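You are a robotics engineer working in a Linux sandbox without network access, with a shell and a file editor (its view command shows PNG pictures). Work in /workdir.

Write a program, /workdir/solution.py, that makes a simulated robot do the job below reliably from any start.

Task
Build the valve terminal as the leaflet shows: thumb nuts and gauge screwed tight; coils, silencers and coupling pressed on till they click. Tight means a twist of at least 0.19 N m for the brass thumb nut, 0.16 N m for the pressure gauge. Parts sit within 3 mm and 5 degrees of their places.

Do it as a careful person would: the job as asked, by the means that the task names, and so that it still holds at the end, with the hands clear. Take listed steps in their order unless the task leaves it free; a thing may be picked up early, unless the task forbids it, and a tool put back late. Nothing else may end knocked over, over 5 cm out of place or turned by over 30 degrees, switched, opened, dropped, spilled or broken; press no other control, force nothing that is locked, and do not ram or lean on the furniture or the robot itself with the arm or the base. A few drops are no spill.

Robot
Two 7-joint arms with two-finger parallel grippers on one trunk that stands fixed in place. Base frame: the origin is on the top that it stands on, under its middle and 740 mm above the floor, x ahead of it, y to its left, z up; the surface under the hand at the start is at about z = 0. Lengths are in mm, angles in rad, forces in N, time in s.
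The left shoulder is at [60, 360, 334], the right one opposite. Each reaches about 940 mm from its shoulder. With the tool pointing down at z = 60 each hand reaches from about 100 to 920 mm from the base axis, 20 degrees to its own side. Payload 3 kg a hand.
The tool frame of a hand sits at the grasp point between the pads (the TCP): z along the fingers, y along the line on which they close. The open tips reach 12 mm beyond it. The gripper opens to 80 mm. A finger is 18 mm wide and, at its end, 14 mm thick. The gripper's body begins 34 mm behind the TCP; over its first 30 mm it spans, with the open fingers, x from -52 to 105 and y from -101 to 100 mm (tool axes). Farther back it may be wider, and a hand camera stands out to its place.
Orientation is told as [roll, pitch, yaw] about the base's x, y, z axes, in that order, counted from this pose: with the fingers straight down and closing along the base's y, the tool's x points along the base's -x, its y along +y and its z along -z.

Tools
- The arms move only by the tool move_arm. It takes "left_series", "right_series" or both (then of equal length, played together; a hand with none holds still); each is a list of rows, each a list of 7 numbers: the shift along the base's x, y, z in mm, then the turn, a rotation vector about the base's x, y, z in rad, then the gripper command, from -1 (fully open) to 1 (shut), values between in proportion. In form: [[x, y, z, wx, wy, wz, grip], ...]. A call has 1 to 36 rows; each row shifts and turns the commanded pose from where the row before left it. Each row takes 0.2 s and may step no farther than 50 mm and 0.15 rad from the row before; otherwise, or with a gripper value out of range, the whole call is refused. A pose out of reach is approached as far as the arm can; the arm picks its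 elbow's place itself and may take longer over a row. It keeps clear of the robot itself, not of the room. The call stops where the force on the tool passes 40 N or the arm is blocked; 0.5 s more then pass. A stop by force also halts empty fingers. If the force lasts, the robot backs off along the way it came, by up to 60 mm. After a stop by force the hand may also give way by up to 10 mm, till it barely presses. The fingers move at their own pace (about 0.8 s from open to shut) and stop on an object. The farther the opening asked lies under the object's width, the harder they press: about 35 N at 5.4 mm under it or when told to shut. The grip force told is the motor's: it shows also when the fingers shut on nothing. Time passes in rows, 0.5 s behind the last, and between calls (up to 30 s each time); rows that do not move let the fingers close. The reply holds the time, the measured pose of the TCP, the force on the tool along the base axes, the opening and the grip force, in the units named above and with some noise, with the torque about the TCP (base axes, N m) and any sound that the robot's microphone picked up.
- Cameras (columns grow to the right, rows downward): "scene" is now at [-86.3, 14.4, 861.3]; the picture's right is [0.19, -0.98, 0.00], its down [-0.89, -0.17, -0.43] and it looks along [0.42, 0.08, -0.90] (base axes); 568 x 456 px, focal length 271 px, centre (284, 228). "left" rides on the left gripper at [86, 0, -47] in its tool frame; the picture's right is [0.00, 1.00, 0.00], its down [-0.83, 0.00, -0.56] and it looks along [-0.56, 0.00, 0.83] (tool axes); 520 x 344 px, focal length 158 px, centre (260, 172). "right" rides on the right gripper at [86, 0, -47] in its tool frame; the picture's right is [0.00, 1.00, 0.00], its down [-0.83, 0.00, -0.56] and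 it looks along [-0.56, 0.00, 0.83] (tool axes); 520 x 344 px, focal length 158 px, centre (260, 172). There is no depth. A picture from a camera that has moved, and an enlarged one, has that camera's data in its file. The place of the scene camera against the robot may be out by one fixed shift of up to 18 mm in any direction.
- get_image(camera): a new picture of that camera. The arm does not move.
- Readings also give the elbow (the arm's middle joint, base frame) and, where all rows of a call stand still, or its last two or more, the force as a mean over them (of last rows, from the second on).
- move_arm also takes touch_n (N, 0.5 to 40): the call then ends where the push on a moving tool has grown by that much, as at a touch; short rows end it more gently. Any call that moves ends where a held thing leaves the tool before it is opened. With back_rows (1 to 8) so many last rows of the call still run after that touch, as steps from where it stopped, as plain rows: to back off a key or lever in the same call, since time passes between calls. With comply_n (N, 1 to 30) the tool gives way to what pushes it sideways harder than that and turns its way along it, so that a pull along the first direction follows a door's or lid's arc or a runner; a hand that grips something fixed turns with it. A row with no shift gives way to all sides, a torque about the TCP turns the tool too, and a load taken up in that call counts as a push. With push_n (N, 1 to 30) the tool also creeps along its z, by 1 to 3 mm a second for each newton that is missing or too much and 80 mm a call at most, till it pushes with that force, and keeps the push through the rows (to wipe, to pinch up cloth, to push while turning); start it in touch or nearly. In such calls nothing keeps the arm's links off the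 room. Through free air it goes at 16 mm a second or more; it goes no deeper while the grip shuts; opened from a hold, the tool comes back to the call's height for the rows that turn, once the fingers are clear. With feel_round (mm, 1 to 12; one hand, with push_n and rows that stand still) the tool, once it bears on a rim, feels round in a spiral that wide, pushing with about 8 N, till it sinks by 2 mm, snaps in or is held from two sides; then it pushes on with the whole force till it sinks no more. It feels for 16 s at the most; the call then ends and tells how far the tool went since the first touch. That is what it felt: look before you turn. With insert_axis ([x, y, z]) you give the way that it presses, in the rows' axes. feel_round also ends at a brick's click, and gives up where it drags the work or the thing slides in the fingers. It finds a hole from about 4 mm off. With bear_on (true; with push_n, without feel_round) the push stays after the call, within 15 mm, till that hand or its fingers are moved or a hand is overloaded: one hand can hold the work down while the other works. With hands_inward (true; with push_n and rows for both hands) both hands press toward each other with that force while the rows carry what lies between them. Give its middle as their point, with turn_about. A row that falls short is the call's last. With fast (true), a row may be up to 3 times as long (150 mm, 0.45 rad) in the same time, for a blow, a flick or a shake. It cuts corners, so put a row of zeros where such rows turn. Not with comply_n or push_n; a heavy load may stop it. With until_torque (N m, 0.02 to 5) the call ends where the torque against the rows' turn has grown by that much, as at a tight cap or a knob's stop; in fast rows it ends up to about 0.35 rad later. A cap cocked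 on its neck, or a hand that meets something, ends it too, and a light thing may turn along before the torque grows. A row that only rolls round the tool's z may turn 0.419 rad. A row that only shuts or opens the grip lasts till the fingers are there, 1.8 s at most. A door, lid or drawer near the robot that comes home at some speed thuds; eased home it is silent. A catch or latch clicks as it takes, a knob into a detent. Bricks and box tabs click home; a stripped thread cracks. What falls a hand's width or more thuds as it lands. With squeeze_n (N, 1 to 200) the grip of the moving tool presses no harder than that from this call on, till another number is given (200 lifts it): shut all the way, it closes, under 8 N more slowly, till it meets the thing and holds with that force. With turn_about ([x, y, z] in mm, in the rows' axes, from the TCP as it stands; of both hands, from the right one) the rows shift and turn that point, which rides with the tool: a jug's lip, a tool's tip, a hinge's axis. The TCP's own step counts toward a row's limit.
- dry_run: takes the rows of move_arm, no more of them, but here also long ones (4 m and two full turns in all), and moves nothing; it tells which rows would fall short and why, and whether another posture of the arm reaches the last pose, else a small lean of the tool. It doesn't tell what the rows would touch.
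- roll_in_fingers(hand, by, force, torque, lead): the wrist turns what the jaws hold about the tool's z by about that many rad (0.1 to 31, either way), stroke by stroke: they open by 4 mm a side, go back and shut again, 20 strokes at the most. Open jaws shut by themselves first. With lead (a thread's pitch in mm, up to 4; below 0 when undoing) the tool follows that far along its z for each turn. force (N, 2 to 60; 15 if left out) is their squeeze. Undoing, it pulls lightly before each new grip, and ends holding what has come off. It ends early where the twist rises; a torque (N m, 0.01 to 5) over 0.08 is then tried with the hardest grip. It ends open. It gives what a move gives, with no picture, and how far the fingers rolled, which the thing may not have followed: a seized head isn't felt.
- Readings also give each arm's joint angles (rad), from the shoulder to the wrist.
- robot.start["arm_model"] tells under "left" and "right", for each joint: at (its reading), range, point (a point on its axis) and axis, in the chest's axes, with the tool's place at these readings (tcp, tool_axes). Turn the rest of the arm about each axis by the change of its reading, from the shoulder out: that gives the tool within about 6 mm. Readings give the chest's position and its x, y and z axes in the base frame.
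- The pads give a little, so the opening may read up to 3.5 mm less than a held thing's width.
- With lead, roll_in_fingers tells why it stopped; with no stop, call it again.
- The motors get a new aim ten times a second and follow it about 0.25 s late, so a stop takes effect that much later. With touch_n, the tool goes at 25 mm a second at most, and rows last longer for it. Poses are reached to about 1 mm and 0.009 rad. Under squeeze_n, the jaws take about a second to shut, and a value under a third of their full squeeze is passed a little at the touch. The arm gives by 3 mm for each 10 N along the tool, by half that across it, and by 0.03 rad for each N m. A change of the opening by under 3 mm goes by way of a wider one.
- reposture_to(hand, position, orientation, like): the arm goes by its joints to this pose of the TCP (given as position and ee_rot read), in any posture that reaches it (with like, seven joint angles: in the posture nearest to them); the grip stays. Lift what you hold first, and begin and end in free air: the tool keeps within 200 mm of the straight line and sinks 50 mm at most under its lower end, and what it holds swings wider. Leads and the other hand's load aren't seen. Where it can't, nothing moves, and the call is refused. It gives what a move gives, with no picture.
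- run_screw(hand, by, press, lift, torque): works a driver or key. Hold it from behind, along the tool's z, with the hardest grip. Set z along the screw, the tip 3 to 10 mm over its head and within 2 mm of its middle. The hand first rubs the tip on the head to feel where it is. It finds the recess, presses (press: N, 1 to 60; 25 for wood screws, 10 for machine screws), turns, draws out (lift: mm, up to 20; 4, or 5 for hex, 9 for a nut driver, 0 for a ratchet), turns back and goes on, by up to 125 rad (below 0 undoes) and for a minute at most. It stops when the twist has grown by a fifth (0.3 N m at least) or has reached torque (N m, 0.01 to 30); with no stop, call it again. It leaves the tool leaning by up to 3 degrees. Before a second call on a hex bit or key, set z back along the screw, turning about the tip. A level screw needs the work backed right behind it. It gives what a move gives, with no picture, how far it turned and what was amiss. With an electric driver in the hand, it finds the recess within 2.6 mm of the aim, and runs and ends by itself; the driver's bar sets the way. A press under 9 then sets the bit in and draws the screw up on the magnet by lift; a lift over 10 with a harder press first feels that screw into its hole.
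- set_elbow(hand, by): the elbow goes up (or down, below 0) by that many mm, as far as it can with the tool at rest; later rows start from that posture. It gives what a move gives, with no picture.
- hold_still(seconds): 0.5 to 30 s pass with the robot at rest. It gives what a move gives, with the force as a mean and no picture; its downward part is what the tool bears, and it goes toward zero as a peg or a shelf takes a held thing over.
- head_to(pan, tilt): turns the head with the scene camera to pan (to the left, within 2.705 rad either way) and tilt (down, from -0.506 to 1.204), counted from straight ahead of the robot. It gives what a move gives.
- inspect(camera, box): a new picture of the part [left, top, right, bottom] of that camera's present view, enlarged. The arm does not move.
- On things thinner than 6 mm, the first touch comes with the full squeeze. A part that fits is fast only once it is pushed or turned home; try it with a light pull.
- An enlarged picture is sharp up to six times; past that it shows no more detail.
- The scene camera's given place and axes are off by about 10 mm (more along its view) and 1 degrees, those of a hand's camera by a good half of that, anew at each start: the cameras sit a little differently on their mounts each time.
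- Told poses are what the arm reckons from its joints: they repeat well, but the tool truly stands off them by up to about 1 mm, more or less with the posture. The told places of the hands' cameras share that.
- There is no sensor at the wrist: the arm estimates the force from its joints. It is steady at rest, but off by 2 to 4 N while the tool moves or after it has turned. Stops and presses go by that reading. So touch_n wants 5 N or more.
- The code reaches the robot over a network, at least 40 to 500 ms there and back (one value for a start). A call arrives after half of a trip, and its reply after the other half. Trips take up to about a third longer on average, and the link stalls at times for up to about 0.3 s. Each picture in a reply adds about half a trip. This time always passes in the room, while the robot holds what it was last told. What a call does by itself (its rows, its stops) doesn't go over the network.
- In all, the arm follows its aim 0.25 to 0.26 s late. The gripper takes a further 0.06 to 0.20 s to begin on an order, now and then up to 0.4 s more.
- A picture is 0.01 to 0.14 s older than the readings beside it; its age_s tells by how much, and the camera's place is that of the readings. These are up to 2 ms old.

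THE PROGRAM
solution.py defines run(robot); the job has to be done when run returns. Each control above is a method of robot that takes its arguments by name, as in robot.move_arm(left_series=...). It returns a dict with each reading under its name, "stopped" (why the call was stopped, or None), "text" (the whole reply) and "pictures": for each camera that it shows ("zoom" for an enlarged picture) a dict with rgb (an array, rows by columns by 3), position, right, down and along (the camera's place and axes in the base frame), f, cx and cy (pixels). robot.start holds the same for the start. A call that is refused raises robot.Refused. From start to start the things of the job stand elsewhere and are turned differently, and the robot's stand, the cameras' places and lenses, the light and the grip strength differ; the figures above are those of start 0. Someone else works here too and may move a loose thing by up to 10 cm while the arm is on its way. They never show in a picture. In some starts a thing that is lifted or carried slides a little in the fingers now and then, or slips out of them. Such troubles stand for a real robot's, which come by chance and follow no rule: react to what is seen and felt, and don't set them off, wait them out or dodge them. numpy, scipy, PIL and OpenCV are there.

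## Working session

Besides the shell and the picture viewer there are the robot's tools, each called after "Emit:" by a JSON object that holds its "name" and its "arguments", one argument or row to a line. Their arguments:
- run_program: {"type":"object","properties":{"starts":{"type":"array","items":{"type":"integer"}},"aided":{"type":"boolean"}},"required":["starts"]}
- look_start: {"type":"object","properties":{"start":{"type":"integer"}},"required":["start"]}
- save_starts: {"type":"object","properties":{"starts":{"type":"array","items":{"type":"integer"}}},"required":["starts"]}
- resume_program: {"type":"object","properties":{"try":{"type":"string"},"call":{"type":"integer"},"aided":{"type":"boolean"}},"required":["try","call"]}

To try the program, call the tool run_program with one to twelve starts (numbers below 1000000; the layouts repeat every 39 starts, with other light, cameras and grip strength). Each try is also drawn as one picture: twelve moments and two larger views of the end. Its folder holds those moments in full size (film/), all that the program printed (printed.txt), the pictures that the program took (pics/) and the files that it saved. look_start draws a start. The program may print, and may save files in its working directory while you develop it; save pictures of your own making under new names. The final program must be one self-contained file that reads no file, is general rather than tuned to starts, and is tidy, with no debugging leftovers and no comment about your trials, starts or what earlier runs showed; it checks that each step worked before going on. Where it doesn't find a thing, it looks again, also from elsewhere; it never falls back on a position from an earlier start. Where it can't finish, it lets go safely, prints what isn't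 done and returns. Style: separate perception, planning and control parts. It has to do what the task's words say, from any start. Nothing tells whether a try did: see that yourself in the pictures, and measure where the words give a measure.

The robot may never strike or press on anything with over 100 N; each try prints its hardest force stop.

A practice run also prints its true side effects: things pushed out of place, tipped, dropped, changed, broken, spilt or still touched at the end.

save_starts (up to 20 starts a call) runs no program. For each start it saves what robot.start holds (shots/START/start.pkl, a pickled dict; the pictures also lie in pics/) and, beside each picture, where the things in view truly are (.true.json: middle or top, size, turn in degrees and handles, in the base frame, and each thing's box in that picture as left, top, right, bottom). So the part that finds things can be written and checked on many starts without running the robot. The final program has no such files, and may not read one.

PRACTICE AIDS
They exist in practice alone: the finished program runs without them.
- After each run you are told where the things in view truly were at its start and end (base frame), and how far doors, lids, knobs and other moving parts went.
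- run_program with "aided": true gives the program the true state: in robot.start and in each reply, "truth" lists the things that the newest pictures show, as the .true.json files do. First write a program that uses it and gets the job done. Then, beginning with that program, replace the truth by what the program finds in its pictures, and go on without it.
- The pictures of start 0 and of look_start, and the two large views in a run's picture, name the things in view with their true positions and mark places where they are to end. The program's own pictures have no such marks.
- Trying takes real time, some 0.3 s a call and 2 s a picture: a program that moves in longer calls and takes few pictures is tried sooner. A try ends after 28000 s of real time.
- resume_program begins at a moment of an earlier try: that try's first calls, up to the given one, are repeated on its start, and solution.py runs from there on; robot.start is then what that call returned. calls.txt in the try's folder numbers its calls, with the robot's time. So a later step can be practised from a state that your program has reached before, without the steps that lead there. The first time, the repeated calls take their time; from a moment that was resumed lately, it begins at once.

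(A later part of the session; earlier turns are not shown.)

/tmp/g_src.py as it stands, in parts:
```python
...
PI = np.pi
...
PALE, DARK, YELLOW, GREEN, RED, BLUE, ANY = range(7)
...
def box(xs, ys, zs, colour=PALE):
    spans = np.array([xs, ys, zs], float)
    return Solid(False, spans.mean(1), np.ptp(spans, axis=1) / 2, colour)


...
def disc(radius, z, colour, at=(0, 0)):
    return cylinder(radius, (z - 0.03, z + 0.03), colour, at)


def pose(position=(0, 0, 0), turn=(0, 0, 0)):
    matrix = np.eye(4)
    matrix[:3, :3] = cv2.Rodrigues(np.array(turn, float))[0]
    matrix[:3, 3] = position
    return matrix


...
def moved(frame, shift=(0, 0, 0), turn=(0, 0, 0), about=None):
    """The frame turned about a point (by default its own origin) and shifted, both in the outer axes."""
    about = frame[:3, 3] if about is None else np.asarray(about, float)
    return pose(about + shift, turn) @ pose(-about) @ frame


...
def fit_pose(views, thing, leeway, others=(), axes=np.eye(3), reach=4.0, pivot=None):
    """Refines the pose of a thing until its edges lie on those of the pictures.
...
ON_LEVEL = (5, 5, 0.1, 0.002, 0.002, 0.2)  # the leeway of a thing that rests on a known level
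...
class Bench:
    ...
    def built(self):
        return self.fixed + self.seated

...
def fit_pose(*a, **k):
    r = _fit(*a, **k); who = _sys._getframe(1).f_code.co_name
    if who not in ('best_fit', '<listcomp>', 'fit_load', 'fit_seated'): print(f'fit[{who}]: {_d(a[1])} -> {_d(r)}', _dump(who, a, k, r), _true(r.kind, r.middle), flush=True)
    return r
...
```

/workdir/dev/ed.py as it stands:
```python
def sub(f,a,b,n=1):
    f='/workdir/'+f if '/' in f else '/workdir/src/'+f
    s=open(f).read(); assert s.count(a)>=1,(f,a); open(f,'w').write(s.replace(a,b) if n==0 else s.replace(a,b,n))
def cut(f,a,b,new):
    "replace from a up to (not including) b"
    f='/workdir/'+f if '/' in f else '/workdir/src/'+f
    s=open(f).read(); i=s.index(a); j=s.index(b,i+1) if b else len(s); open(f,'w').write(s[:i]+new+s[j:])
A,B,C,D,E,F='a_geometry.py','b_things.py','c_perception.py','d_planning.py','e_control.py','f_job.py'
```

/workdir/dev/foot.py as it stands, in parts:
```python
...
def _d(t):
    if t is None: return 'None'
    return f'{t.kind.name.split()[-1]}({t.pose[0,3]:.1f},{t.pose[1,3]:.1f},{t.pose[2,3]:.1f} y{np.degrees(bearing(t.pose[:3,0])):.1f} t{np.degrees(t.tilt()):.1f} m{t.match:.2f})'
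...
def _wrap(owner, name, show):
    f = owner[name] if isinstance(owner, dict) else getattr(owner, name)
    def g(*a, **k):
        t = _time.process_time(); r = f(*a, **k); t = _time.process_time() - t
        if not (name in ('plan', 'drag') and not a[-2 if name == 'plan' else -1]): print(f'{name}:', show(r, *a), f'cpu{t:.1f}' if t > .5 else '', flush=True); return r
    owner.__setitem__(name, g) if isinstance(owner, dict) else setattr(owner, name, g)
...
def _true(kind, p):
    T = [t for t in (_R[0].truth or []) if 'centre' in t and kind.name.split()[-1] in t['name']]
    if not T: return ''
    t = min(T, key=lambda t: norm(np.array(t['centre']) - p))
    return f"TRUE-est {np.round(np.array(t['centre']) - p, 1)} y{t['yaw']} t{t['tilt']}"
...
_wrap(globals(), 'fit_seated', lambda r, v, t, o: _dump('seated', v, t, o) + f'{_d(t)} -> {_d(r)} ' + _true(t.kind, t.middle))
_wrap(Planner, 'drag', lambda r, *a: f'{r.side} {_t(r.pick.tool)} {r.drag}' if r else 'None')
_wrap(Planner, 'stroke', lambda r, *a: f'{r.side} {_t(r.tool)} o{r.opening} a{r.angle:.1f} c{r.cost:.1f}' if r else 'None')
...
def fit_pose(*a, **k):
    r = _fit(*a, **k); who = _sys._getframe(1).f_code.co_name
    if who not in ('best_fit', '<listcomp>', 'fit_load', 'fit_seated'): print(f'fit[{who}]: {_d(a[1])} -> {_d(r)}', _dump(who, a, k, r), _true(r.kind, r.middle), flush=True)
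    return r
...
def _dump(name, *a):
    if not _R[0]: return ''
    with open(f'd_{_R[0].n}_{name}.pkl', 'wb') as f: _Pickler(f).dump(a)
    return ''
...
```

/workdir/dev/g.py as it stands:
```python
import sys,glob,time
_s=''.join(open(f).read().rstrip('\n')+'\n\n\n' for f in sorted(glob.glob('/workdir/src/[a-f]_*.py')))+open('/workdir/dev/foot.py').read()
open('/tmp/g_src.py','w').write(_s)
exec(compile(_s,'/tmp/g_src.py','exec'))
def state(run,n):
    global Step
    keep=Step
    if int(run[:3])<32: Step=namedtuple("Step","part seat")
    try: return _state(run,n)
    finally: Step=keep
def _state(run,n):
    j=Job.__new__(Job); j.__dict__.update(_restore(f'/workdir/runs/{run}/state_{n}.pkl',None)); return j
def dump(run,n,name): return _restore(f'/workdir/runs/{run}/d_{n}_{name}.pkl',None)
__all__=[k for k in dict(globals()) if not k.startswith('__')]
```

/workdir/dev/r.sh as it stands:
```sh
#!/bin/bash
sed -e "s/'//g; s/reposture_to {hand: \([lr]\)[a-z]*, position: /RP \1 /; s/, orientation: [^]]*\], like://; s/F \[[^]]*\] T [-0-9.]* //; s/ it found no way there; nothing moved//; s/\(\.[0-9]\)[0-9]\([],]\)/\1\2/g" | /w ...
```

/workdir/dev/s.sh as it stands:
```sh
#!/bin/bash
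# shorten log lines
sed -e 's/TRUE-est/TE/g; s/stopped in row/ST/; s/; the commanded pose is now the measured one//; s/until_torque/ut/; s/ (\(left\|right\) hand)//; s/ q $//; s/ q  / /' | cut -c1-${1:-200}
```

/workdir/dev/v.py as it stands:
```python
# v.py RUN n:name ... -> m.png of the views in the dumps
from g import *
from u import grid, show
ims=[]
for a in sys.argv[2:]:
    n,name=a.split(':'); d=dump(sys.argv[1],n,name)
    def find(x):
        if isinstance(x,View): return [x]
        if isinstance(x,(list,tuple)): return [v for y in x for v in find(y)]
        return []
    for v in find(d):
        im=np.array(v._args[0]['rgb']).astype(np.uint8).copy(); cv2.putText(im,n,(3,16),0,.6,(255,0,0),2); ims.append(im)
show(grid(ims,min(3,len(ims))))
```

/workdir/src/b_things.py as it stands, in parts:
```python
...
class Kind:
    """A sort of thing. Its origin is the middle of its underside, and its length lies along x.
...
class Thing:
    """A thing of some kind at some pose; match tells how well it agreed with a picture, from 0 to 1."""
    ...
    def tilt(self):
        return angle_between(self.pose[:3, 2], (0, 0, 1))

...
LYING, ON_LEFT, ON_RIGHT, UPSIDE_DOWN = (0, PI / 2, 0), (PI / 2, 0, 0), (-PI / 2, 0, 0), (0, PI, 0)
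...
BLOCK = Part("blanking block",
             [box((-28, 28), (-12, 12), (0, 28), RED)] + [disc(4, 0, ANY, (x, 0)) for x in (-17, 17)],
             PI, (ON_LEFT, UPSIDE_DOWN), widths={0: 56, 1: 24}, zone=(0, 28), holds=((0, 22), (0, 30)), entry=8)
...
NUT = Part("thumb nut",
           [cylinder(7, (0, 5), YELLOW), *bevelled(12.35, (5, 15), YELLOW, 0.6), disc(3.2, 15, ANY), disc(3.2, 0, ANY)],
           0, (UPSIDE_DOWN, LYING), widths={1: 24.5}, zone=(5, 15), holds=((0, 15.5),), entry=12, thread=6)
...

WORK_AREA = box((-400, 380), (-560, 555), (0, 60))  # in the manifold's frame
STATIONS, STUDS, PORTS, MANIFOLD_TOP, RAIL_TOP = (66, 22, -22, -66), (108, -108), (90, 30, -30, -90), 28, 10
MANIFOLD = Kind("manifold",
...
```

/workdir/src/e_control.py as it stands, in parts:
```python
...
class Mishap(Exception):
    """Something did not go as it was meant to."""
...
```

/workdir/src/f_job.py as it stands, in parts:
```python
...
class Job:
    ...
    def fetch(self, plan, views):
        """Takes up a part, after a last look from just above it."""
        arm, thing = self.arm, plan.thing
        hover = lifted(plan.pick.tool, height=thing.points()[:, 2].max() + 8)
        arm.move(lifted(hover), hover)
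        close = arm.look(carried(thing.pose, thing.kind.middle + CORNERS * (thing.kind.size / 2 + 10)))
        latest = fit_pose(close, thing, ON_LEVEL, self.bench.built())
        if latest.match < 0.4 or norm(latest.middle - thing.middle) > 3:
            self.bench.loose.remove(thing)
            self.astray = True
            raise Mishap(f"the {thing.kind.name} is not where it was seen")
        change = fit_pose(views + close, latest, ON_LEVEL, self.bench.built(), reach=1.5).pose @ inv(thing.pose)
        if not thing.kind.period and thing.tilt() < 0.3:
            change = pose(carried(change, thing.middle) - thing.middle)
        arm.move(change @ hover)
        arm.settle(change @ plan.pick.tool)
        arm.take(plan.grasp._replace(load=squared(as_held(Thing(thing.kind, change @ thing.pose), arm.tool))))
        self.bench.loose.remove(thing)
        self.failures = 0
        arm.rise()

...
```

```bash
cd /workdir/dev && python v.py 032_start51 351:stock 370:stock 372:fetch 394:stock 396:fetch 409:load && sed -n '55,140p;272,312p;408,532p' ../src/c_perception.py
```

```text
def expected_edges(kind, eye, grain):
    """The points of a model at which the eye should see a change of colour, the way along and the way across the
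    edge at each, and the colours on both sides."""
    lines = [outline(solid, eye) for solid in kind.solids]
    points, ways = (np.vstack(column) for column in zip(*lines))
    on_box = np.concatenate([np.full(len(line[0]), not solid.round) for solid, line in zip(kind.solids, lines)])
    across = unit(np.cross(points - eye, ways))
    offsets = np.array([-2 * grain, -0.08, 0, 0.08, 2 * grain])
    reach, met = cast(kind.solids, eye, (points + offsets[:, None, None] * across).reshape(-1, 3))
    reach, met = reach.reshape(5, -1), met.reshape(5, -1)
    colours = kind.colours[met]
    keep = ((1 - reach[2]) * norm(points - eye, axis=1) < 0.4) & (colours[0] == colours[1]) & (colours[3] == colours[4])
    keep &= (colours[1] != colours[3]) | on_box
    return points[keep], ways[keep], across[keep], colours[1, keep], colours[3, keep]


def hidden(points, eye, things):
    """Which of the points lie behind one of the things."""
    behind = np.zeros(len(points), bool)
    for thing in things:
        back = inv(thing.pose)
        behind |= cast(thing.kind.solids, carried(back, eye), carried(back, points))[0] < 0.99
    return behind


def find_edges(view, kind, frame, reach, others=()):
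    """Looks for the edges of a model within some reach of where its pose puts them. Other things may hide some."""
    eye = carried(inv(frame), view.pose[:3, 3])
    grain = max(carried(inv(view.pose) @ frame, kind.middle)[2], 40) / view.focal
    points, ways, across, before, behind = expected_edges(kind, eye, min(grain, 0.6))
    step = max(0.7 * grain, reach / 14)
    count = int(max(reach / step, 3)) + 5
    offsets = np.arange(-count, count + 1) * step
    lines = points[:, None] + offsets[:, None] * across[:, None]
    samples = [view.sample(carried(frame, lines + aside * ways[:, None])) for aside in (-0.4, 0, 0.4)]
    colours, shown = np.mean([sample[0] for sample in samples], 0), samples[1][1]
    if kind is MANIFOLD:  # its metal glares, and so do the dots on it
        colours /= np.maximum(colours.max((1, 2), keepdims=True), 1)

    def likeness(wanted, other):
        shares = np.concatenate([colour_shares(colours), np.ones((1, *shown.shape))])
        rows = np.arange(len(points))
        unlike = np.where(((wanted == ANY) & (other != PALE))[:, None], 1 - 0.6 * shares[other, rows], 1)
        return shares[wanted, rows] * unlike * shown

    slope = norm(colours[:, 5:-1] + colours[:, 4:-2] - colours[:, 2:-4] - colours[:, 1:-5], axis=2) / 2
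    left, middle, right = slope[:, :-2], slope[:, 1:-1], slope[:, 2:]
    contrast = middle / (colours[:, 4:-4].max(2) + 0.2)
    fitting = likeness(before, behind)[:, 1:-7] * likeness(behind, before)[:, 7:-1]
    merit = fitting * np.sqrt(np.minimum(contrast, 1)) * (1 - 0.5 * np.abs(offsets[4:-4]) / offsets[-5])
    merit *= (middle >= left) & (middle > right) & (contrast > 0.07) & (fitting > 0.15)
    best = (np.arange(len(points)), merit.argmax(1))
    peak = (left[best] - right[best]) / np.minimum(2 * (left[best] - 2 * middle[best] + right[best]), -1e-6)
    found = points + (offsets[4:-4][best[1]] + np.clip(peak, -0.5, 0.5) * step)[:, None] * across
    faint = (before == behind) | (np.isin(before, (PALE, ANY)) & np.isin(behind, (PALE, ANY)))
    weights = (merit[best] > 0) * np.where(faint, 0.4, 1.0)
    keep = shown[:, count - 3:count + 4].all(1) & ~hidden(carried(frame, points), view.pose[:3, 3], others)
    return Edges(points[keep], unit(np.cross(found - eye, ways))[keep] @ frame[:3, :3].T, weights[keep], grain)


def fit_pose(views, thing, leeway, others=(), axes=np.eye(3), reach=4.0, pivot=None):
    """Refines the pose of a thing until its edges lie on those of the pictures.

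    leeway: how far it may be off, as three shifts and three turns along the given axes.
    pivot:  the point in its own frame about which it may be turned, if that is not its middle.
    """
    kind, frame, leeway = thing.kind, thing.pose, np.array(leeway, float)
    change, pivot = np.zeros(6), kind.middle if pivot is None else pivot
    for search in (reach, reach, reach / 2, 1.2, 0.8):
        edges = [find_edges(view, kind, frame, search, others) for view in views]
        points, normals, weights = (np.concatenate([each[k] for each in edges]) for k in range(3))
        if np.count_nonzero(weights) < 10:
            return Thing(kind, thing.pose, 0.0)
        eyes = np.concatenate([each.normals @ view.pose[:3, 3] for each, view in zip(edges, views)])
        tolerance = max(0.35, max(each.grain for each in edges))
        for scale in np.geomspace(max(search, tolerance), max(search / 4, 0.6 * tolerance), 5):
            placed = carried(frame, points)
            misses = np.sum(normals * placed, 1) - eyes
            slopes = np.c_[normals @ axes, np.cross(placed - carried(frame, pivot), normals) @ axes]
            trust = weights / (1 + (misses / scale) ** 2) ** 2 / tolerance ** 2
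            change -= np.linalg.solve(slopes.T * trust @ slopes + np.diag(leeway ** -2),
                                      slopes.T * trust @ misses + change / leeway ** 2)
            frame = moved(thing.pose, axes @ change[:3], axes @ change[3:], carried(thing.pose, pivot))
    return Thing(kind, frame, np.mean((weights > 0) * (1 - ramp(np.abs(misses), tolerance, 2 * tolerance))))


    def readings(self, seed, kinds, floors):
        """What a patch may be, the likeliest first. The usual way of resting is favoured, and always among them."""
        scored, usual = [], {}
        for kind in (kind for kind in kinds if seed.colour in kind.colours):
            heights = floors(kind, self.along_sight(self.point(seed.cell), 20), 30)
            for order, (floor, rest) in enumerate(itertools.product(heights, kind.rests)):
                period = kind.period if abs(rest[2, 2]) > 0.99 else 2 * PI
                spot = self.along_sight(self.point(seed.cell), floor + kind.middle[2])
                tries = [self.score(Thing(kind, pose((*spot[:2], floor), (0, 0, seed.way + yaw)) @ rest), seed)
                         for yaw in np.arange(0, max(period - 0.1, 0.1), PI / 6)]
                tries = [self.polish(thing, PI / 12 if period else 0)
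                         for _, thing in best_first(tries)[:1 if order else 3] if thing.match > 0.2 * bool(order)]
                for area, thing in best_first(tries)[:3 if kind is VALVE else 1]:
                    usual.setdefault(kind, thing)
                    if order:
                        area, thing.match = 0.9 * area, 0.82 * thing.match
                    if thing.match > 0.42 and floor in floors(kind, thing.middle, 0):
                        scored.append((area, thing))
        likely = [thing for area, thing in best_first(scored)[:6] if area > 0.7 * best_first(scored)[0][0]]
        return list(dict.fromkeys(likely + [usual.get(thing.kind, thing) for thing in likely]))

    def recognise(self, kinds, floors, judge):
        """The things that the coloured patches show. The judge tells which reading of a patch is right, if any."""
        found, strange = [], {}
        for colour in (GREEN, RED, YELLOW, BLUE, DARK, DARK, YELLOW):
            for seed in self.seeds(colour)[:25]:
                if self.open[tuple(seed.cells.T)].mean() < 0.4 or tuple(seed.cell) in strange:
                    continue
                readings = self.readings(seed, kinds, floors)
                thing = readings and judge(readings)
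                if thing:
                    found.append(thing)
                    self.explain(thing)
                else:
                    strange[tuple(seed.cell)] = seed
        for seed in strange.values():
            shadow = seed.colour == DARK and np.median(self.brightness[tuple(seed.cells.T)]) > np.log(0.47)
            if seed.area > 60 and seed.colour != YELLOW and self.open[tuple(seed.cells.T)].mean() > 0.6 and not shadow:
                found.append(Thing(CLUTTER, pose((*self.along_sight(self.point(seed.cell), 10)[:2], 0)), 0.0))
        return found

def best_fit(views, readings, others, least):
    """Of some readings of a thing, the one whose edges agree best with the views, refined. None if none does well."""
    fits = [fit_pose(views, reading, ON_LEVEL, others) for reading in readings]
    best = best_first([(fit.match + 0.6 * reading.match, fit) for fit, reading in zip(fits, readings)])[0][1]
    return best if best.match > least else None


def fit_load(views, tool, load):
    """Where a held thing sits in the tool's frame. Since it was last seen, it may have slid down or swivelled."""
    expected, kind = tool @ load.pose, load.kind
    freedom = dict(axes=spin(bearing(tool[:3, 1]))[:3, :3],
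                   pivot=np.clip(carried(inv(load.pose), (0, 0, 4)), kind.corners.min(0), kind.corners.max(0)))
    firm = fit_pose(views, Thing(kind, expected), (0.12, 0.35, 0.1, 0.002, 0.001, 0.004), reach=2.5, **freedom)
    tries = [(firm.match + 0.12, firm)]
    for drop in (1, 5, 9) if firm.match < 0.75 else ():
        slid = fit_pose(views, Thing(kind, raised(expected, -drop)), (0.12, 0.025, 0.5, 0.012, 0.001, 0.004), **freedom)
        tries.append((slid.match - drop / 100, slid))
    best = best_first(tries)[0][1]
    return Thing(kind, inv(tool) @ best.pose, best.match)


def fit_seated(views, thing, others):
    """A part as the views show it on its seat, or above it on its thread. None if they do not show it there."""
    part = thing.kind
    leeway = (0.4, 0.4, 3 if part.thread else 0.4, 0.005, 0.005, 0.02)
    fits = [fit_pose(views, Thing(part, raised(thing.pose, height)), leeway, others, reach=3.0)
            for height in range(0, part.thread + 1, 3)]
    best = max(fits, key=lambda fit: fit.match)
    shift = best.pose[:3, 3] - thing.pose[:3, 3]
    return best if best.match > 0.45 and norm(shift[:2]) < 2.5 and shift[2] < part.thread + 2 else None


class Bench:
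    """What is known of the bench: the manifold, the parts seated on it, and all that lies or stands round it."""

    def __init__(self, frames):
        self.frames = frames  # the manifold's pose as each arm has measured it, the nearer arm's first
        self.frame = next(iter(frames.values()))
        self.fixed, self.keep_out, self.seated, self.loose = [], [Thing(SURROUNDINGS, self.frame)], [], []
        area = surface(WORK_AREA, 25)
        self.spots = carried(self.frame, area[area[:, 2] == 0])
        self.fix(Thing(MANIFOLD, self.frame))

    def fix(self, thing):
        """Notes a thing that stays where it is. No part is looked for under it."""
        self.fixed.append(thing)
        self.spots = self.spots[KDTree(thing.points()[:, :2]).query(self.spots[:, :2])[0] > 15]
        self.seen = np.zeros(len(self.spots), bool)

    def things(self):
        return self.fixed + self.keep_out + self.seated + self.loose

    def seat(self, step, side):
        return self.frames[side] @ step.seat

    def on_seat(self, step):
        return self.seated[step.number] if step.number < len(self.seated) else None

    def built(self):
        return self.fixed + self.seated

    def in_view(self, ground, points):
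        return ground.shows(points) & ~hidden(points, ground.eye, self.built())

    def has_room_for(self, thing):
        inside = gaps([WORK_AREA], carried(inv(self.frame), [thing.middle * (1, 1, 0)]))[0] <= 0
        return inside and distance(thing.middle, self.built()) > 0

    def take_stock(self, views, points):
        """Renews what is known round the points: first checks the known parts, then looks for others.

        Gives the things that were found there. One that was clearly seen before is kept in mind if it is missed once.
        """
        ground = Ground(views, points.min(0), points.max(0))
        foreign = [thing for thing in self.loose if thing.kind not in PARTS and thing.match > 0.7]
        for thing in self.built() + foreign:
            ground.explain(thing, 8 if thing.kind is LEAFLET else 3.5)

        def shown(thing):
            return self.in_view(ground, thing.points()[::5]).mean()

        def judge(readings):
            return best_fit(views, readings, self.built(), 0.5) if readings[0].kind in PARTS else readings[0]

        found = []
        for thing in sorted(self.loose, key=lambda thing: -thing.match):
            if thing.kind in PARTS and shown(thing) > 0.6:
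                again = ground.polish(thing, 0.06 * bool(thing.kind.period))[1]
                if again.match > 0.15 and norm(again.middle - thing.middle) < 10:
                    again = best_fit(views, [again, Thing(thing.kind, thing.pose, again.match)], self.built(), 0.65)
                    if again:
                        found.append(again)
                        ground.explain(again)
        found += [thing for thing in ground.recognise((*PARTS, HOLDER, CAP), self.floors, judge)
                  if shown(thing) > 0.6 and self.has_room_for(thing)]
        shading = self.built() + [thing for thing in found + self.loose if thing.kind is not CLUTTER]
        found, kept = [thing for thing in found if thing.kind is not CLUTTER or distance(thing.middle, shading) > 16], []
        for thing in self.loose:
            missed = thing not in foreign and shown(thing) > 0.9
            thing.match -= 0.5 * missed
            if thing.match >= 0 and not any(norm(other.middle - thing.middle) < 20 for other in found
                                            if other.kind is thing.kind or (missed and other.match > thing.match)):
                kept.append(thing)
        self.loose = found + kept
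        self.seen |= self.in_view(ground, self.spots) & self.in_view(ground, self.spots + (0, 0, 40))
        for thing in found:
            rail = Thing(RAIL, moved(self.frame, (thing.middle - self.frame[:3, 3]) * (1, 1, 0)))
            if thing.kind is PLATE and abs(thing.pose[2, 3] - RAIL_TOP) < 1 and all(
                    norm(rail.middle - other.middle) > 15 for other in self.keep_out):
                self.keep_out.append(rail)
        return found

    def floors(self, kind, point, slack):
        """The heights at which a thing within some slack of a point may rest: on a level, or loosely on its seat."""
        floors = [RAIL_TOP, 0] if kind is PLATE else [0]
        for thing in self.fixed[:1] + [thing for thing in self.seated if thing.kind.period]:
            body = thing.kind.solids[0]
            top = carried(thing.pose, body.middle + body.half)[2]
            if gaps([body], carried(inv(thing.pose), [(*point[:2], top)]))[0] < 5 + slack * top / 40:
                floors.append(round(top))
        for step in STEPS:
            near = norm((self.frame @ step.seat)[:2, 3] - point[:2]) < 15 + slack
            if step.part is kind and near and not self.on_seat(step):
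                floors.append(step.seat[2, 3] + kind.thread + 5 * kind.clicks)
        return list(dict.fromkeys(floors))
```

View /workdir/dev/m.png

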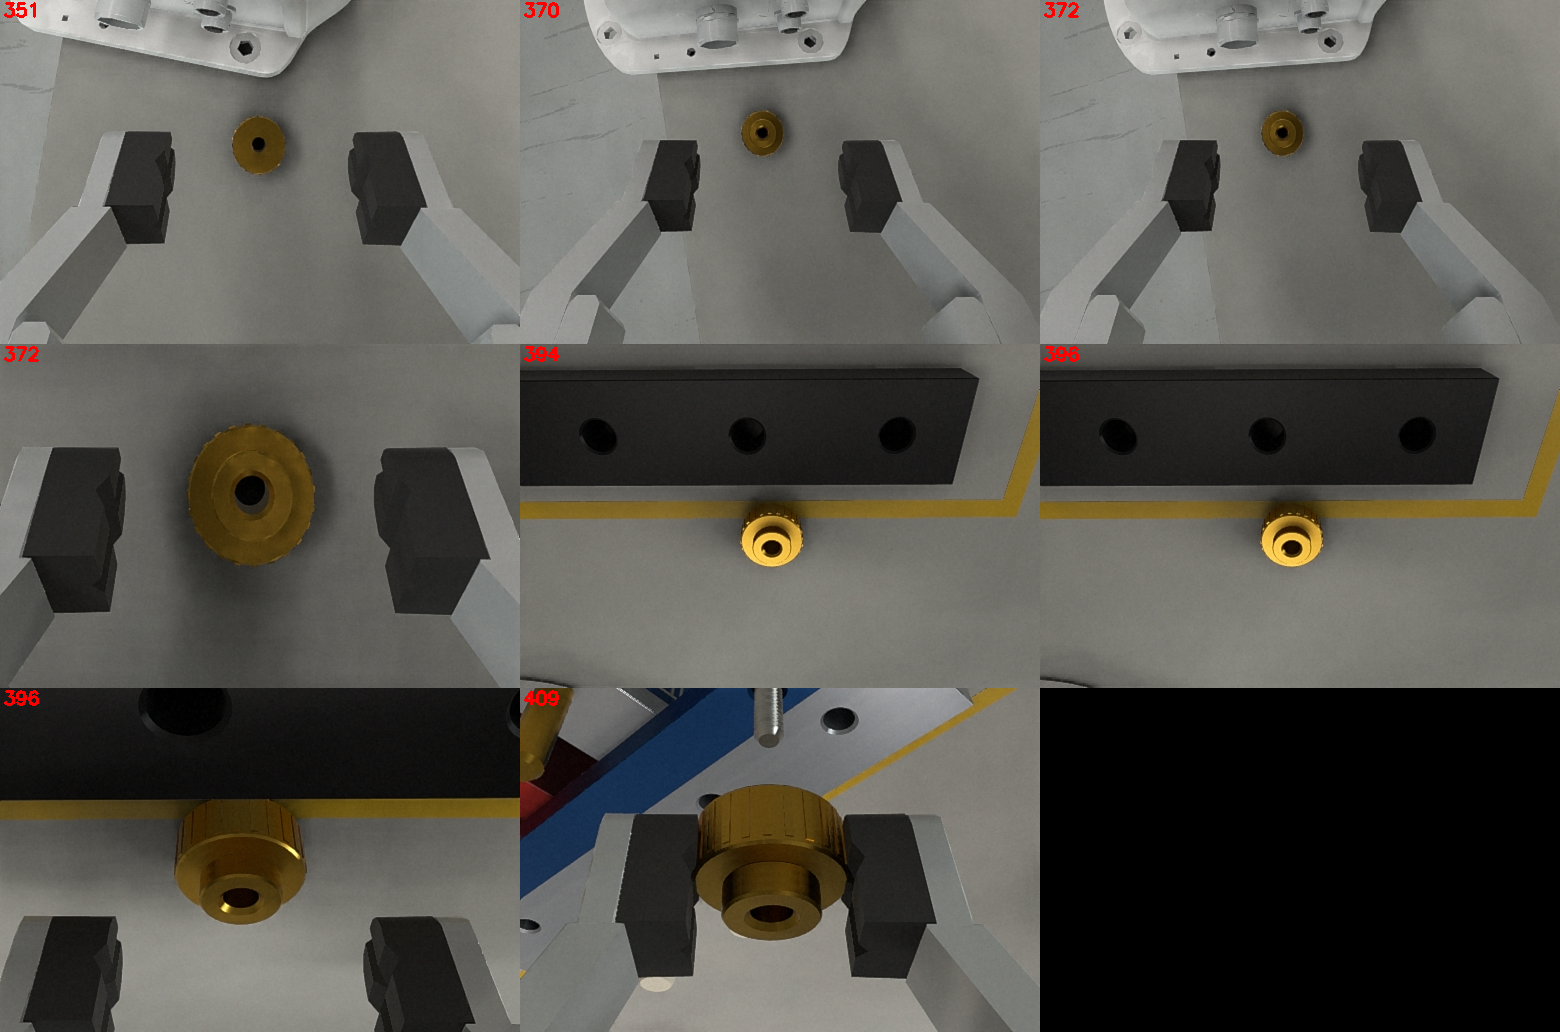

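```bash
cd /workdir/dev && export OMP_NUM_THREADS=1 OPENBLAS_NUM_THREADS=1 && grep -n "ON_LEVEL =" ../src/*.py; cat > t71.py <<'EOF'
from g import *
import os
UND={NUT:Kind("hub",[disc(6.8,0,YELLOW)],0),BLOCK:Kind("holes",[disc(4,0,DARK,(x,0)) for x in (-17,17)],PI)}
UND[BLOCK]=Kind("holes",[box((-60,60),(-60,60),(0,1),RED)]+BLOCK.solids[1:],PI)
def ev(views,t):
    f=Thing(t.kind,t.pose@moved(pose(),turn=UPSIDE_DOWN,about=t.kind.middle))
    f=fit_pose(views,f,ON_LEVEL,reach=6)
    h=fit_pose(views,Thing(UND[t.kind],f.pose),(0.1,0.1,0.01,.001,.001,.001),reach=1.2)
    return f.match,h.match
out={}
for f in sorted(glob.glob('/workdir/runs/03[2]*/d_*_fetch.pkl'))+sorted(glob.glob('/workdir/runs/028*/d_*_fetch.pkl')):
    run,n=f.split('/')[-2],f.split('_')[-2]
    a,k,r=dump(run,n,'fetch')
    if r.kind in UND and r.tilt()<.3:
        out.setdefault(r.kind.name,[]).append(f"{run[9:]}:{n} {r.match:.2f} %.2f %.2f"%ev(a[0][-1:],r))
for k,v in out.items(): print(k,' | '.join(v))
EOF
python t71.py
```

```text
../src/c_perception.py:405:ON_LEVEL = (5, 5, 0.1, 0.002, 0.002, 0.2)  # the leeway of a thing that rests on a known levelTraceback (most recent call last):
  File "/workdir/dev/t71.py", line 3, in <module>
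    UND={NUT:Kind("hub",[disc(6.8,0,YELLOW)],0),BLOCK:Kind("holes",[disc(4,0,DARK,(x,0)) for x in (-17,17)],PI)}
             ~~~~^^^^^^^^^^^^^^^^^^^^^^^^^^^^^^
  File "/tmp/g_src.py", line 194, in __init__
    self.points = np.vstack([surface(solid, spacing) for solid in solids if solid.half.min() > 0.1])
                  ~~~~~~~~~^^^^^^^^^^^^^^^^^^^^^^^^^^^^^^^^^^^^^^^^^^^^^^^^^^^^^^^^^^^^^^^^^^^^^^^^^
    return _nx.concatenate(arrs, 0, dtype=dtype, casting=casting)
           ~~~~~~~~~~~~~~~^^^^^^^^^^^^^^^^^^^^^^^^^^^^^^^^^^^^^^^
ValueError: need at least one array to concatenate
```

```bash
cd /workdir/dev && export OMP_NUM_THREADS=1 OPENBLAS_NUM_THREADS=1 && sed -i 's/\[disc(6.8,0,YELLOW)\]/NUT.solids[:1]/' t71.py && python t71.py
```

```text
Traceback (most recent call last):
  File "/workdir/dev/t71.py", line 3, in <module>
    UND={NUT:Kind("hub",NUT.solids[:1],0),BLOCK:Kind("holes",[disc(4,0,DARK,(x,0)) for x in (-17,17)],PI)}
                                                ~~~~^^^^^^^^^^^^^^^^^^^^^^^^^^^^^^^^^^^^^^^^^^^^^^^^^^^^^
  File "/tmp/g_src.py", line 194, in __init__
    self.points = np.vstack([surface(solid, spacing) for solid in solids if solid.half.min() > 0.1])
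                  ~~~~~~~~~^^^^^^^^^^^^^^^^^^^^^^^^^^^^^^^^^^^^^^^^^^^^^^^^^^^^^^^^^^^^^^^^^^^^^^^^^
ValueError: need at least one array to concatenate
```

```bash
cd /workdir/dev && export OMP_NUM_THREADS=1 OPENBLAS_NUM_THREADS=1 && sed -i 's/,BLOCK:Kind("holes".*$/}/' t71.py && python t71.py 2>&1 | tail -5
```

```text
                                                                                                                                         ~~~~~^^^^^^^^^^^^^^^^^^
  File "/tmp/g_src.py", line 2250, in _true
    T = [t for t in (_R[0].truth or []) if 'centre' in t and kind.name.split()[-1] in t['name']]
                     ^^^^^^^^^^^
AttributeError: 'NoneType' object has no attribute 'truth'
```

```bash
cd /workdir/dev && export OMP_NUM_THREADS=1 OPENBLAS_NUM_THREADS=1 && sed -i 's/fit_pose(/_fit(/' t71.py && python t71.py 2>&1 | tail -5
```

```text
blanking block 39:246 0.98 0.75 0.00 | 40:235 0.99 0.77 0.00 | 40:253 0.92 0.71 0.00 | 41:218 1.00 0.82 0.00 | 51:233 1.00 0.81 0.00 | 52:402 0.00 0.00 0.00 | 52:422 0.99 0.81 0.00 | 55:292 1.00 0.82 0.00 | 55:312 1.00 0.82 0.00 | 57:240 0.97 0.77 0.00 | 82:254 0.96 0.82 0.00 | 39:349 0.99 0.82 0.00 | 41:221 1.00 0.82 0.00 | 42:249 0.98 0.82 0.00 | 46:230 1.00 0.80 0.00 | 46:252 0.98 0.82 0.00 | 48:243 1.00 0.78 0.00 | 48:263 1.00 0.81 0.00 | 56:221 1.00 0.72 0.00 | 58:298 1.00 0.80 0.00 | 82:255 1.00 0.82 0.00 | 88:257 1.00 0.81 0.00 | 93:285 1.00 0.80 0.00 | 93:314 1.00 0.82 0.00
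thumb nut 39:323 0.99 0.51 0.00 | 39:370 1.00 0.44 0.00 | 40:317 0.99 0.43 0.00 | 40:371 0.96 0.50 0.00 | 41:282 0.96 0.52 0.00 | 41:331 0.98 0.44 0.00 | 51:302 0.96 0.42 0.00 | 51:353 0.97 0.64 0.00 | 51:372 1.00 0.97 0.63 | 51:396 0.55 0.83 0.63 | 52:560 0.97 0.47 0.00 | 52:612 1.00 0.56 0.00 | 55:416 0.97 0.43 0.00 | 55:472 0.98 0.40 0.54 | 57:312 0.98 0.48 0.00 | 57:361 0.93 0.38 0.00 | 82:325 0.98 0.39 0.00 | 82:371 0.97 0.83 0.00 | 82:84 0.00 0.00 0.00 | 39:546 0.99 0.39 0.00 | 39:598 0.99 0.42 0.00 | 41:289 0.98 0.50 0.00 | 41:375 0.99 0.25 0.00 | 42:335 1.00 0.39 0.00 | 42:402 0.98 0.49 0.00 | 46:363 0.97 0.42 0.00 | 46:413 0.96 0.44 0.00 | 48:346 1.00 0.42 0.00 | 48:408 0.77 0.37 0.00 | 58:392 0.95 0.45 0.00 | 58:517 0.96 0.39 0.00 | 82:322 0.97 0.38 0.00 | 82:84 0.00 0.00 0.00 | 88:332 0.98 0.52 0.00 | 88:397 0.95 0.43 0.00 | 93:447 0.91 0.56 0.00 | 93:494 0.97 0.32 0.00
```

```bash
cd /workdir/dev && cat > e1.py <<'EOF'
from ed import *
sub(B,'''
WORK_AREA =''','''# The parts that look much the same upside down, each with a model whose edges all show only then.
UNDERSIDES = {NUT: Kind("hub of a nut", NUT.solids[:1], 0), BLOCK: BLOCK}

WORK_AREA =''')
sub(C,'''def fit_load(''','''def fit_resting(views, thing, others):
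    """Refines the pose of a thing that rests on a level, and makes sure which way up it stands."""
    kind, fit = thing.kind, fit_pose(views, thing, ON_LEVEL, others)
    if kind not in UNDERSIDES or abs(thing.pose[2, 2]) < 0.9:
        return fit
    turned = Thing(kind, thing.pose @ moved(pose(), turn=UPSIDE_DOWN, about=kind.middle))
    upright, over = sorted((fit, fit_pose(views, turned, ON_LEVEL, others, reach=6.0)), key=Thing.tilt)
    marks = fit_pose(views, Thing(UNDERSIDES[kind], over.pose), np.divide(ON_LEVEL, 50), others, reach=1.2)
    return over if marks.match > 0.3 and over.match > upright.match - 0.1 else upright


def fit_load(''')
sub(F,'''        latest = fit_pose(close, thing, ON_LEVEL, self.bench.built())
        if latest.match < 0.4 or norm(latest.middle - thing.middle) > 3:
            self.bench.loose.remove(thing)
            self.astray = True
            raise Mishap(f"the {thing.kind.name} is not where it was seen")
''','''        latest = fit_resting(close, thing, self.bench.built())
        if latest.match < 0.4 or norm(latest.pose[:3, 3] - thing.pose[:3, 3]) > 3:
            self.bench.loose.remove(thing)
            self.astray = latest.match < 0.7
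            self.bench.loose += [] if self.astray else [latest]
            raise Mishap(f"the {thing.kind.name} does not lie as it was seen")
''')
sub('dev/foot.py',"if who not in ('best_fit', '<listcomp>', 'fit_load', 'fit_seated')","if who not in ('best_fit', '<listcomp>', 'fit_load', 'fit_seated', 'fit_resting')")
sub('dev/foot.py',"_wrap(Planner, 'drag'","_wrap(globals(), 'fit_resting', lambda r, v, t, o: _dump('resting', v, t, o) + f'{_d(t)} -> {_d(r)} ' + _true(t.kind, r.middle))\n_wrap(Planner, 'drag'")
EOF
python e1.py; cd ..; sed -n '235,560p' runs/032_start52/out.txt | grep -E '^(==|plan|fit_load|trying|fit\[|take_stock|drag)|left the tool' | grep -v '^trying again: the .* arm was' | dev/r.sh 175
```

```text
== put_on 4 solenoid valve call 186 t284
plan: solenoid valve of 3: right cost 1.0 valve(445.6,56.4,-0.0 y119.0 t0.0 m0.86) [445.6,56.4,22.0 h-151 l0] w56 o74.0 c0.0 
take_stock: valve(445.5,56.5,-0.0 y119.2 t0.0 m0.88) cpu1.1
plan: solenoid valve of 1: right cost 1.0 valve(445.5,56.5,-0.0 y119.2 t0.0 m0.88) [445.5,56.5,22.0 h-151 l0] w56 o74.0 c0.0 
fit[fetch]: valve(445.5,56.5,-0.0 y119.2 t0.0 m0.88) -> valve(445.3,56.6,-0.0 y119.2 t0.0 m0.94)  TE [0.7 0.4 0.5] y29.0 t0
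fit[fetch]: valve(445.3,56.6,-0.0 y119.2 t0.0 m0.94) -> valve(445.4,56.6,-0.0 y119.2 t0.0 m0.92)  TE [0.6 0.4 0.5] y29.0 t0
  #197 t302  {right: 5} [445.6, 56.2, 123.0] [0.007, 0.003, -2.635] o 0.0 ST 5: the held thing left the tool
take_stock: valve(441.8,99.9,12.0 y37.9 t90.0 m0.89) cpu2.2
plan: solenoid valve of 3: right cost 1.8 valve(349.1,282.5,-0.0 y-117.8 t0.0 m0.91) [349.1,282.5,22.0 h-28 l0] w56 o74.0 c0.0 
take_stock: valve(349.0,281.8,-0.0 y-117.5 t0.0 m0.94) 
plan: solenoid valve of 1: right cost 1.6 valve(349.0,281.8,-0.0 y-117.5 t0.0 m0.94) [349.0,281.8,22.0 h-28 l0] w56 o74.0 c0.0 
fit[fetch]: valve(349.0,281.8,-0.0 y-117.5 t0.0 m0.94) -> valve(349.3,281.4,-0.0 y-117.5 t0.0 m0.99)  TE [0.7 0.6 0.5] y152.0 t0
fit[fetch]: valve(349.3,281.4,-0.0 y-117.5 t0.0 m0.99) -> valve(349.2,281.6,-0.0 y-117.6 t0.0 m0.97)  TE [0.8 0.4 0.5] y152.0 t0
fit_load: valve(0.1,0.0,22.0 y-90.0 t179.9 m1.00) -> valve(0.4,0.1,22.0 y-90.0 t179.9 m0.96) TE [0.7 0.3 0.4] y-90.0 t0 
== put_on 5 solenoid valve call 226 t341
plan: solenoid valve of 2: left cost 2.5 valve(551.3,230.3,-0.0 y36.1 t0.0 m0.72) [551.3,230.3,22.0 h-54 l0] w56 o74.0 c0.0 cpu0.6
take_stock: valve(555.4,232.5,-0.0 y36.5 t0.0 m0.72) cpu0.6
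plan: solenoid valve of 1: left cost 1.0 valve(555.4,232.5,-0.0 y36.5 t0.0 m0.72) [555.4,232.5,22.0 h-54 l0] w56 o74.0 c0.0 
fit[fetch]: valve(555.4,232.5,-0.0 y36.5 t0.0 m0.72) -> valve(555.3,232.7,-0.1 y36.6 t0.0 m0.94)  TE [0.8 1.3 0.6] y-54.0 t0
fit[fetch]: valve(555.3,232.7,-0.1 y36.6 t0.0 m0.94) -> valve(555.3,232.6,-0.1 y36.5 t0.1 m0.84)  TE [0.7 1.4 0.6] y-54.0 t0
  #242 t374  {left: 5} [555.4, 232.7, 124.9] [0.0, -0.006, -0.934] o 0.0 ST 5: the held thing left the tool
take_stock: valve(442.6,98.6,12.0 y37.9 t90.0 m0.83) valve(589.4,203.6,12.0 y53.9 t90.0 m0.76) cpu4.2
plan: solenoid valve of 2: left cost 23.2 valve(442.6,98.6,12.0 y37.9 t90.0 m0.83) [451.8,86.9,15.3 h-52 l-17] w56 o74.0 c0.0 cpu13.8
take_stock: valve(441.8,99.5,12.0 y37.8 t90.1 m0.81) cpu0.8
plan: solenoid valve of 1: left cost 23.3 valve(441.8,99.5,12.0 y37.8 t90.1 m0.81) [450.9,87.7,15.3 h-52 l-17] w56 o74.0 c0.0 cpu13.2
fit[fetch]: valve(441.8,99.5,12.0 y37.8 t90.1 m0.81) -> valve(442.2,99.3,12.0 y37.8 t90.1 m0.84)  TE [0.2 0.9 0. ] y132.0 t90
fit[fetch]: valve(442.2,99.3,12.0 y37.8 t90.1 m0.84) -> valve(442.0,99.4,12.1 y37.8 t90.1 m0.83)  TE [ 0.4  0.7 -0. ] y132.0 t90
fit_load: valve(13.2,0.0,7.9 y90.0 t107.0 m1.00) -> valve(13.1,-0.1,7.8 y90.0 t107.0 m0.86) TE [0.  0.7 0.1] y142.0 t90 
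plan: solenoid valve of 2: left cost 31.7 valve(448.2,84.9,12.0 y45.1 t90.0 m1.00) [458.8,74.4,15.3 h-45 l-17] w56 o74.0 c0.0 cpu12.2
take_stock: valve(447.8,84.5,12.0 y45.2 t90.0 m0.83) cpu1.0
plan: solenoid valve of 1: left cost 32.2 valve(447.8,84.5,12.0 y45.2 t90.0 m0.83) [458.4,74.0,15.3 h-45 l-17] w56 o74.0 c0.0 cpu12.1
fit[fetch]: valve(447.8,84.5,12.0 y45.2 t90.0 m0.83) -> valve(447.8,84.7,12.0 y45.2 t90.0 m0.92)  TE [0.1 1.3 0. ] y136.0 t90
fit[fetch]: valve(447.8,84.7,12.0 y45.2 t90.0 m0.92) -> valve(447.8,84.6,12.0 y45.2 t90.1 m0.91)  TE [0.1 1.4 0. ] y136.0 t90
fit_load: valve(13.5,0.0,7.0 y90.0 t106.9 m1.00) -> valve(14.1,-0.1,7.2 y90.0 t106.9 m0.90) TE [0.2 0.8 0. ] y-158.0 t90 
plan: solenoid valve of 2: left cost 40.7 valve(447.9,85.4,12.1 y45.2 t90.0 m1.00) [458.5,74.9,15.3 h-45 l-17] w56 o74.0 c0.0 cpu18.2
take_stock: valve(448.0,84.6,12.1 y45.4 t90.0 m0.84) cpu1.0
plan: solenoid valve of 1: left cost 41.2 valve(448.0,84.6,12.1 y45.4 t90.0 m0.84) [458.6,74.1,15.3 h-45 l-17] w56 o74.0 c0.0 cpu7.6
fit[fetch]: valve(448.0,84.6,12.1 y45.4 t90.0 m0.84) -> valve(448.1,84.5,12.1 y45.4 t90.0 m0.93)  TE [ 0.8  1.4 -0.1] y136.0 t90
fit[fetch]: valve(448.1,84.5,12.1 y45.4 t90.0 m0.93) -> valve(448.0,84.5,12.1 y45.4 t90.1 m0.90)  TE [ 0.8  1.4 -0.1] y136.0 t90
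  #298 t518  {left: 3} [461.5, 71.1, 37.9] [0.0, 0.286, -0.792] o 0.0 heard: thud ST 3: the held thing left the tool
take_stock: valve(588.5,203.7,12.0 y53.7 t90.0 m0.77) valve(473.8,81.1,12.0 y29.9 t90.0 m0.85) cpu1.1
plan: solenoid valve of 1: left cost 45.7 valve(473.8,81.1,12.0 y29.9 t90.0 m0.85) [479.9,70.4,16.2 h120 l-34] w56 o74.0 c0.4 cpu3.9
take_stock: valve(474.4,81.0,12.0 y30.0 t90.0 m0.90) cpu0.6
plan: solenoid valve of 1: left cost 45.8 valve(474.4,81.0,12.0 y30.0 t90.0 m0.90) [480.6,70.3,16.2 h120 l-34] w56 o74.0 c0.6 cpu3.8
fit[fetch]: valve(474.4,81.0,12.0 y30.0 t90.0 m0.90) -> valve(474.4,81.0,12.0 y30.1 t90.1 m0.95)  TE [-0.2  1.1  0. ] y121.0 t90
fit[fetch]: valve(474.4,81.0,12.0 y30.1 t90.1 m0.95) -> valve(474.4,81.0,12.0 y30.0 t90.1 m0.94)  TE [-0.1  1.1  0.1] y121.0 t90
fit_load: valve(-12.4,0.0,-3.4 y-90.0 t55.3 m1.00) -> valve(-12.9,-0.2,-3.8 y-90.1 t55.3 m0.97) TE [ 0.5  0.8 -0.3] y131.0 t90 
plan: solenoid valve of 2: left cost 41.3 valve(442.6,212.3,12.0 y-90.0 t90.0 m1.00) [423.4,212.3,25.2 h180 l-60] w56 o74.0 c0.0 cpu10.4
take_stock: valve(444.0,212.1,12.0 y-90.0 t90.0 m0.96) 
plan: solenoid valve of 1: left cost 41.4 valve(444.0,212.1,12.0 y-90.0 t90.0 m0.96) [424.8,212.1,25.2 h-180 l-60] w56 o74.0 c0.0 cpu9.9
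fit[fetch]: valve(444.0,212.1,12.0 y-90.0 t90.0 m0.96) -> valve(444.1,212.2,12.1 y-89.9 t90.0 m0.88)  TE [-0.6  0.9 -0.1] y1.0 t90
fit[fetch]: valve(444.1,212.2,12.1 y-89.9 t90.0 m0.88) -> valve(444.1,212.1,12.1 y-89.9 t90.0 m0.95)  TE [-0.6  0.9 -0. ] y1.0 t90
fit_load: valve(-1.6,0.0,22.8 y90.0 t150.0 m1.00) -> valve(-1.5,0.1,22.2 y90.0 t150.0 m0.78) TE [-1.7  0.2 -0.3] y180.0 t0 
plan: solenoid valve of 2: left cost 0.9 valve(416.3,212.9,0.0 y-90.1 t0.0 m1.00) [416.3,212.9,22.0 h180 l0] w56 o74.0 c0.0 
take_stock: valve(415.9,213.1,-0.0 y-90.1 t0.0 m0.94) 
plan: solenoid valve of 1: left cost 1.1 valve(415.9,213.1,-0.0 y-90.1 t0.0 m0.94) [415.9,213.1,22.0 h180 l0] w56 o74.0 c0.0 
fit[fetch]: valve(415.9,213.1,-0.0 y-90.1 t0.0 m0.94) -> valve(415.9,212.9,-0.0 y-90.0 t0.0 m0.95)  TE [0.1 0.2 0.5] y180.0 t0
fit[fetch]: valve(415.9,212.9,-0.0 y-90.0 t0.0 m0.95) -> valve(415.9,213.0,-0.1 y-90.1 t0.0 m0.95)  TE [0.1 0.  0.6] y180.0 t0
fit_load: valve(-1.3,0.0,22.0 y90.0 t180.0 m1.00) -> valve(-2.4,-0.2,21.9 y89.9 t180.0 m0.96) TE [0.3 1.5 0.5] y-90.0 t0 
== put_on 6 blanking block call 363 t636
plan: blanking block of 1: left cost 7.4 block(119.1,182.4,-0.0 y70.9 t0.0 m0.95) [120.0,182.2,16.9 h-19 l-17] w56 o74.0 c0.0 cpu8.0
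take_stock: coil(87.4,100.5,-0.0 y55.2 t0.0 m0.75) coil(98.2,45.1,-0.0 y60.7 t0.0 m0.95) block(117.4,181.4,-0.0 y71.8 t0.0 m1.00) cpu0.6
plan: blanking block of 1: right cost 10.2 block(117.4,181.4,-0.0 y71.8 t0.0 m1.00) [117.4,181.5,22.0 h162 l0] w56 o74.0 c4.5 cpu6.9
plan: blanking block of 1: right cost 10.2 block(117.4,181.4,-0.0 y71.8 t0.0 m1.00) [117.4,181.5,22.0 h162 l0] w56 o74.0 c4.5 cpu6.7
trying again: the right arm finds no way to [117. 181. 124.]
plan: blanking block of 1: right cost 10.9 block(117.4,181.4,-0.0 y71.8 t0.0 m1.00) [117.4,181.5,22.0 h-18 l0] w56 o74.0 c4.5 cpu6.8
trying again: the right arm finds no way to [117. 181. 124.]
plan: blanking block of 1: right cost 16.5 block(117.4,181.4,-0.0 y71.8 t0.0 m1.00) [117.4,181.5,22.0 h72 l0] w24 o42.0 c0.0 cpu7.1
take_stock: block(117.8,181.6,-0.1 y71.6 t0.0 m1.00) cpu1.0
plan: blanking block of 1: left cost 16.5 block(117.8,181.6,-0.1 y71.6 t0.0 m1.00) [118.6,181.4,16.8 h-18 l-17] w56 o74.0 c0.0 cpu6.5
plan: blanking block of 1: left cost 16.5 block(117.8,181.6,-0.1 y71.6 t0.0 m1.00) [118.6,181.4,16.8 h-18 l-17] w56 o74.0 c0.0 cpu6.4
take_stock: coil(98.3,45.3,-0.0 y52.3 t0.0 m0.96) coil(87.4,100.7,-0.0 y62.4 t0.0 m0.76) block(117.4,181.5,-0.1 y71.8 t0.1 m1.00) cpu0.5
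plan: blanking block of 1: left cost 15.0 block(117.4,181.5,-0.1 y71.8 t0.1 m1.00) [118.3,181.2,16.7 h-18 l-17] w56 o74.0 c0.1 cpu6.6
fit[fetch]: block(117.4,181.5,-0.1 y71.8 t0.1 m1.00) -> block(117.4,181.5,-0.1 y71.8 t0.1 m0.00)  TE [ 51.6 -50.5   0.1] y-26.0 t0
trying again: the blanking block is not where it was seen
take_stock: coil(97.8,46.2,-0.0 y52.4 t0.0 m0.88) coil(141.6,-19.2,0.0 y49.7 t0.0 m0.91) coil(87.2,101.8,0.0 y61.9 t0.0 m0.74) block(168.2,131.3,-0.0 y64.2 t0.1 m1.00) cpu9.3
plan: blanking block of 1: right cost 2.6 block(168.2,131.3,-0.0 y64.2 t0.1 m1.00) [168.2,131.3,22.0 h154 l0] w56 o74.0 c0.0 cpu0.5
take_stock: coil(97.7,45.9,0.0 y52.5 t0.0 m0.96) coil(87.0,101.4,0.0 y62.0 t0.0 m0.95) block(167.9,130.9,-0.1 y63.9 t0.1 m1.00) cpu1.3
plan: blanking block of 1: right cost 2.5 block(167.9,130.9,-0.1 y63.9 t0.1 m1.00) [167.9,130.9,21.9 h154 l0] w56 o74.0 c0.0 
fit[fetch]: block(167.9,130.9,-0.1 y63.9 t0.1 m1.00) -> block(167.5,131.1,-0.1 y63.9 t0.1 m0.98)  TE [ 1.5 -0.1  0.1] y-26.0 t0
fit[fetch]: block(167.5,131.1,-0.1 y63.9 t0.1 m0.98) -> block(167.7,131.0,-0.1 y64.0 t0.1 m0.99)  TE [1.2 0.  0.1] y-26.0 t0
```

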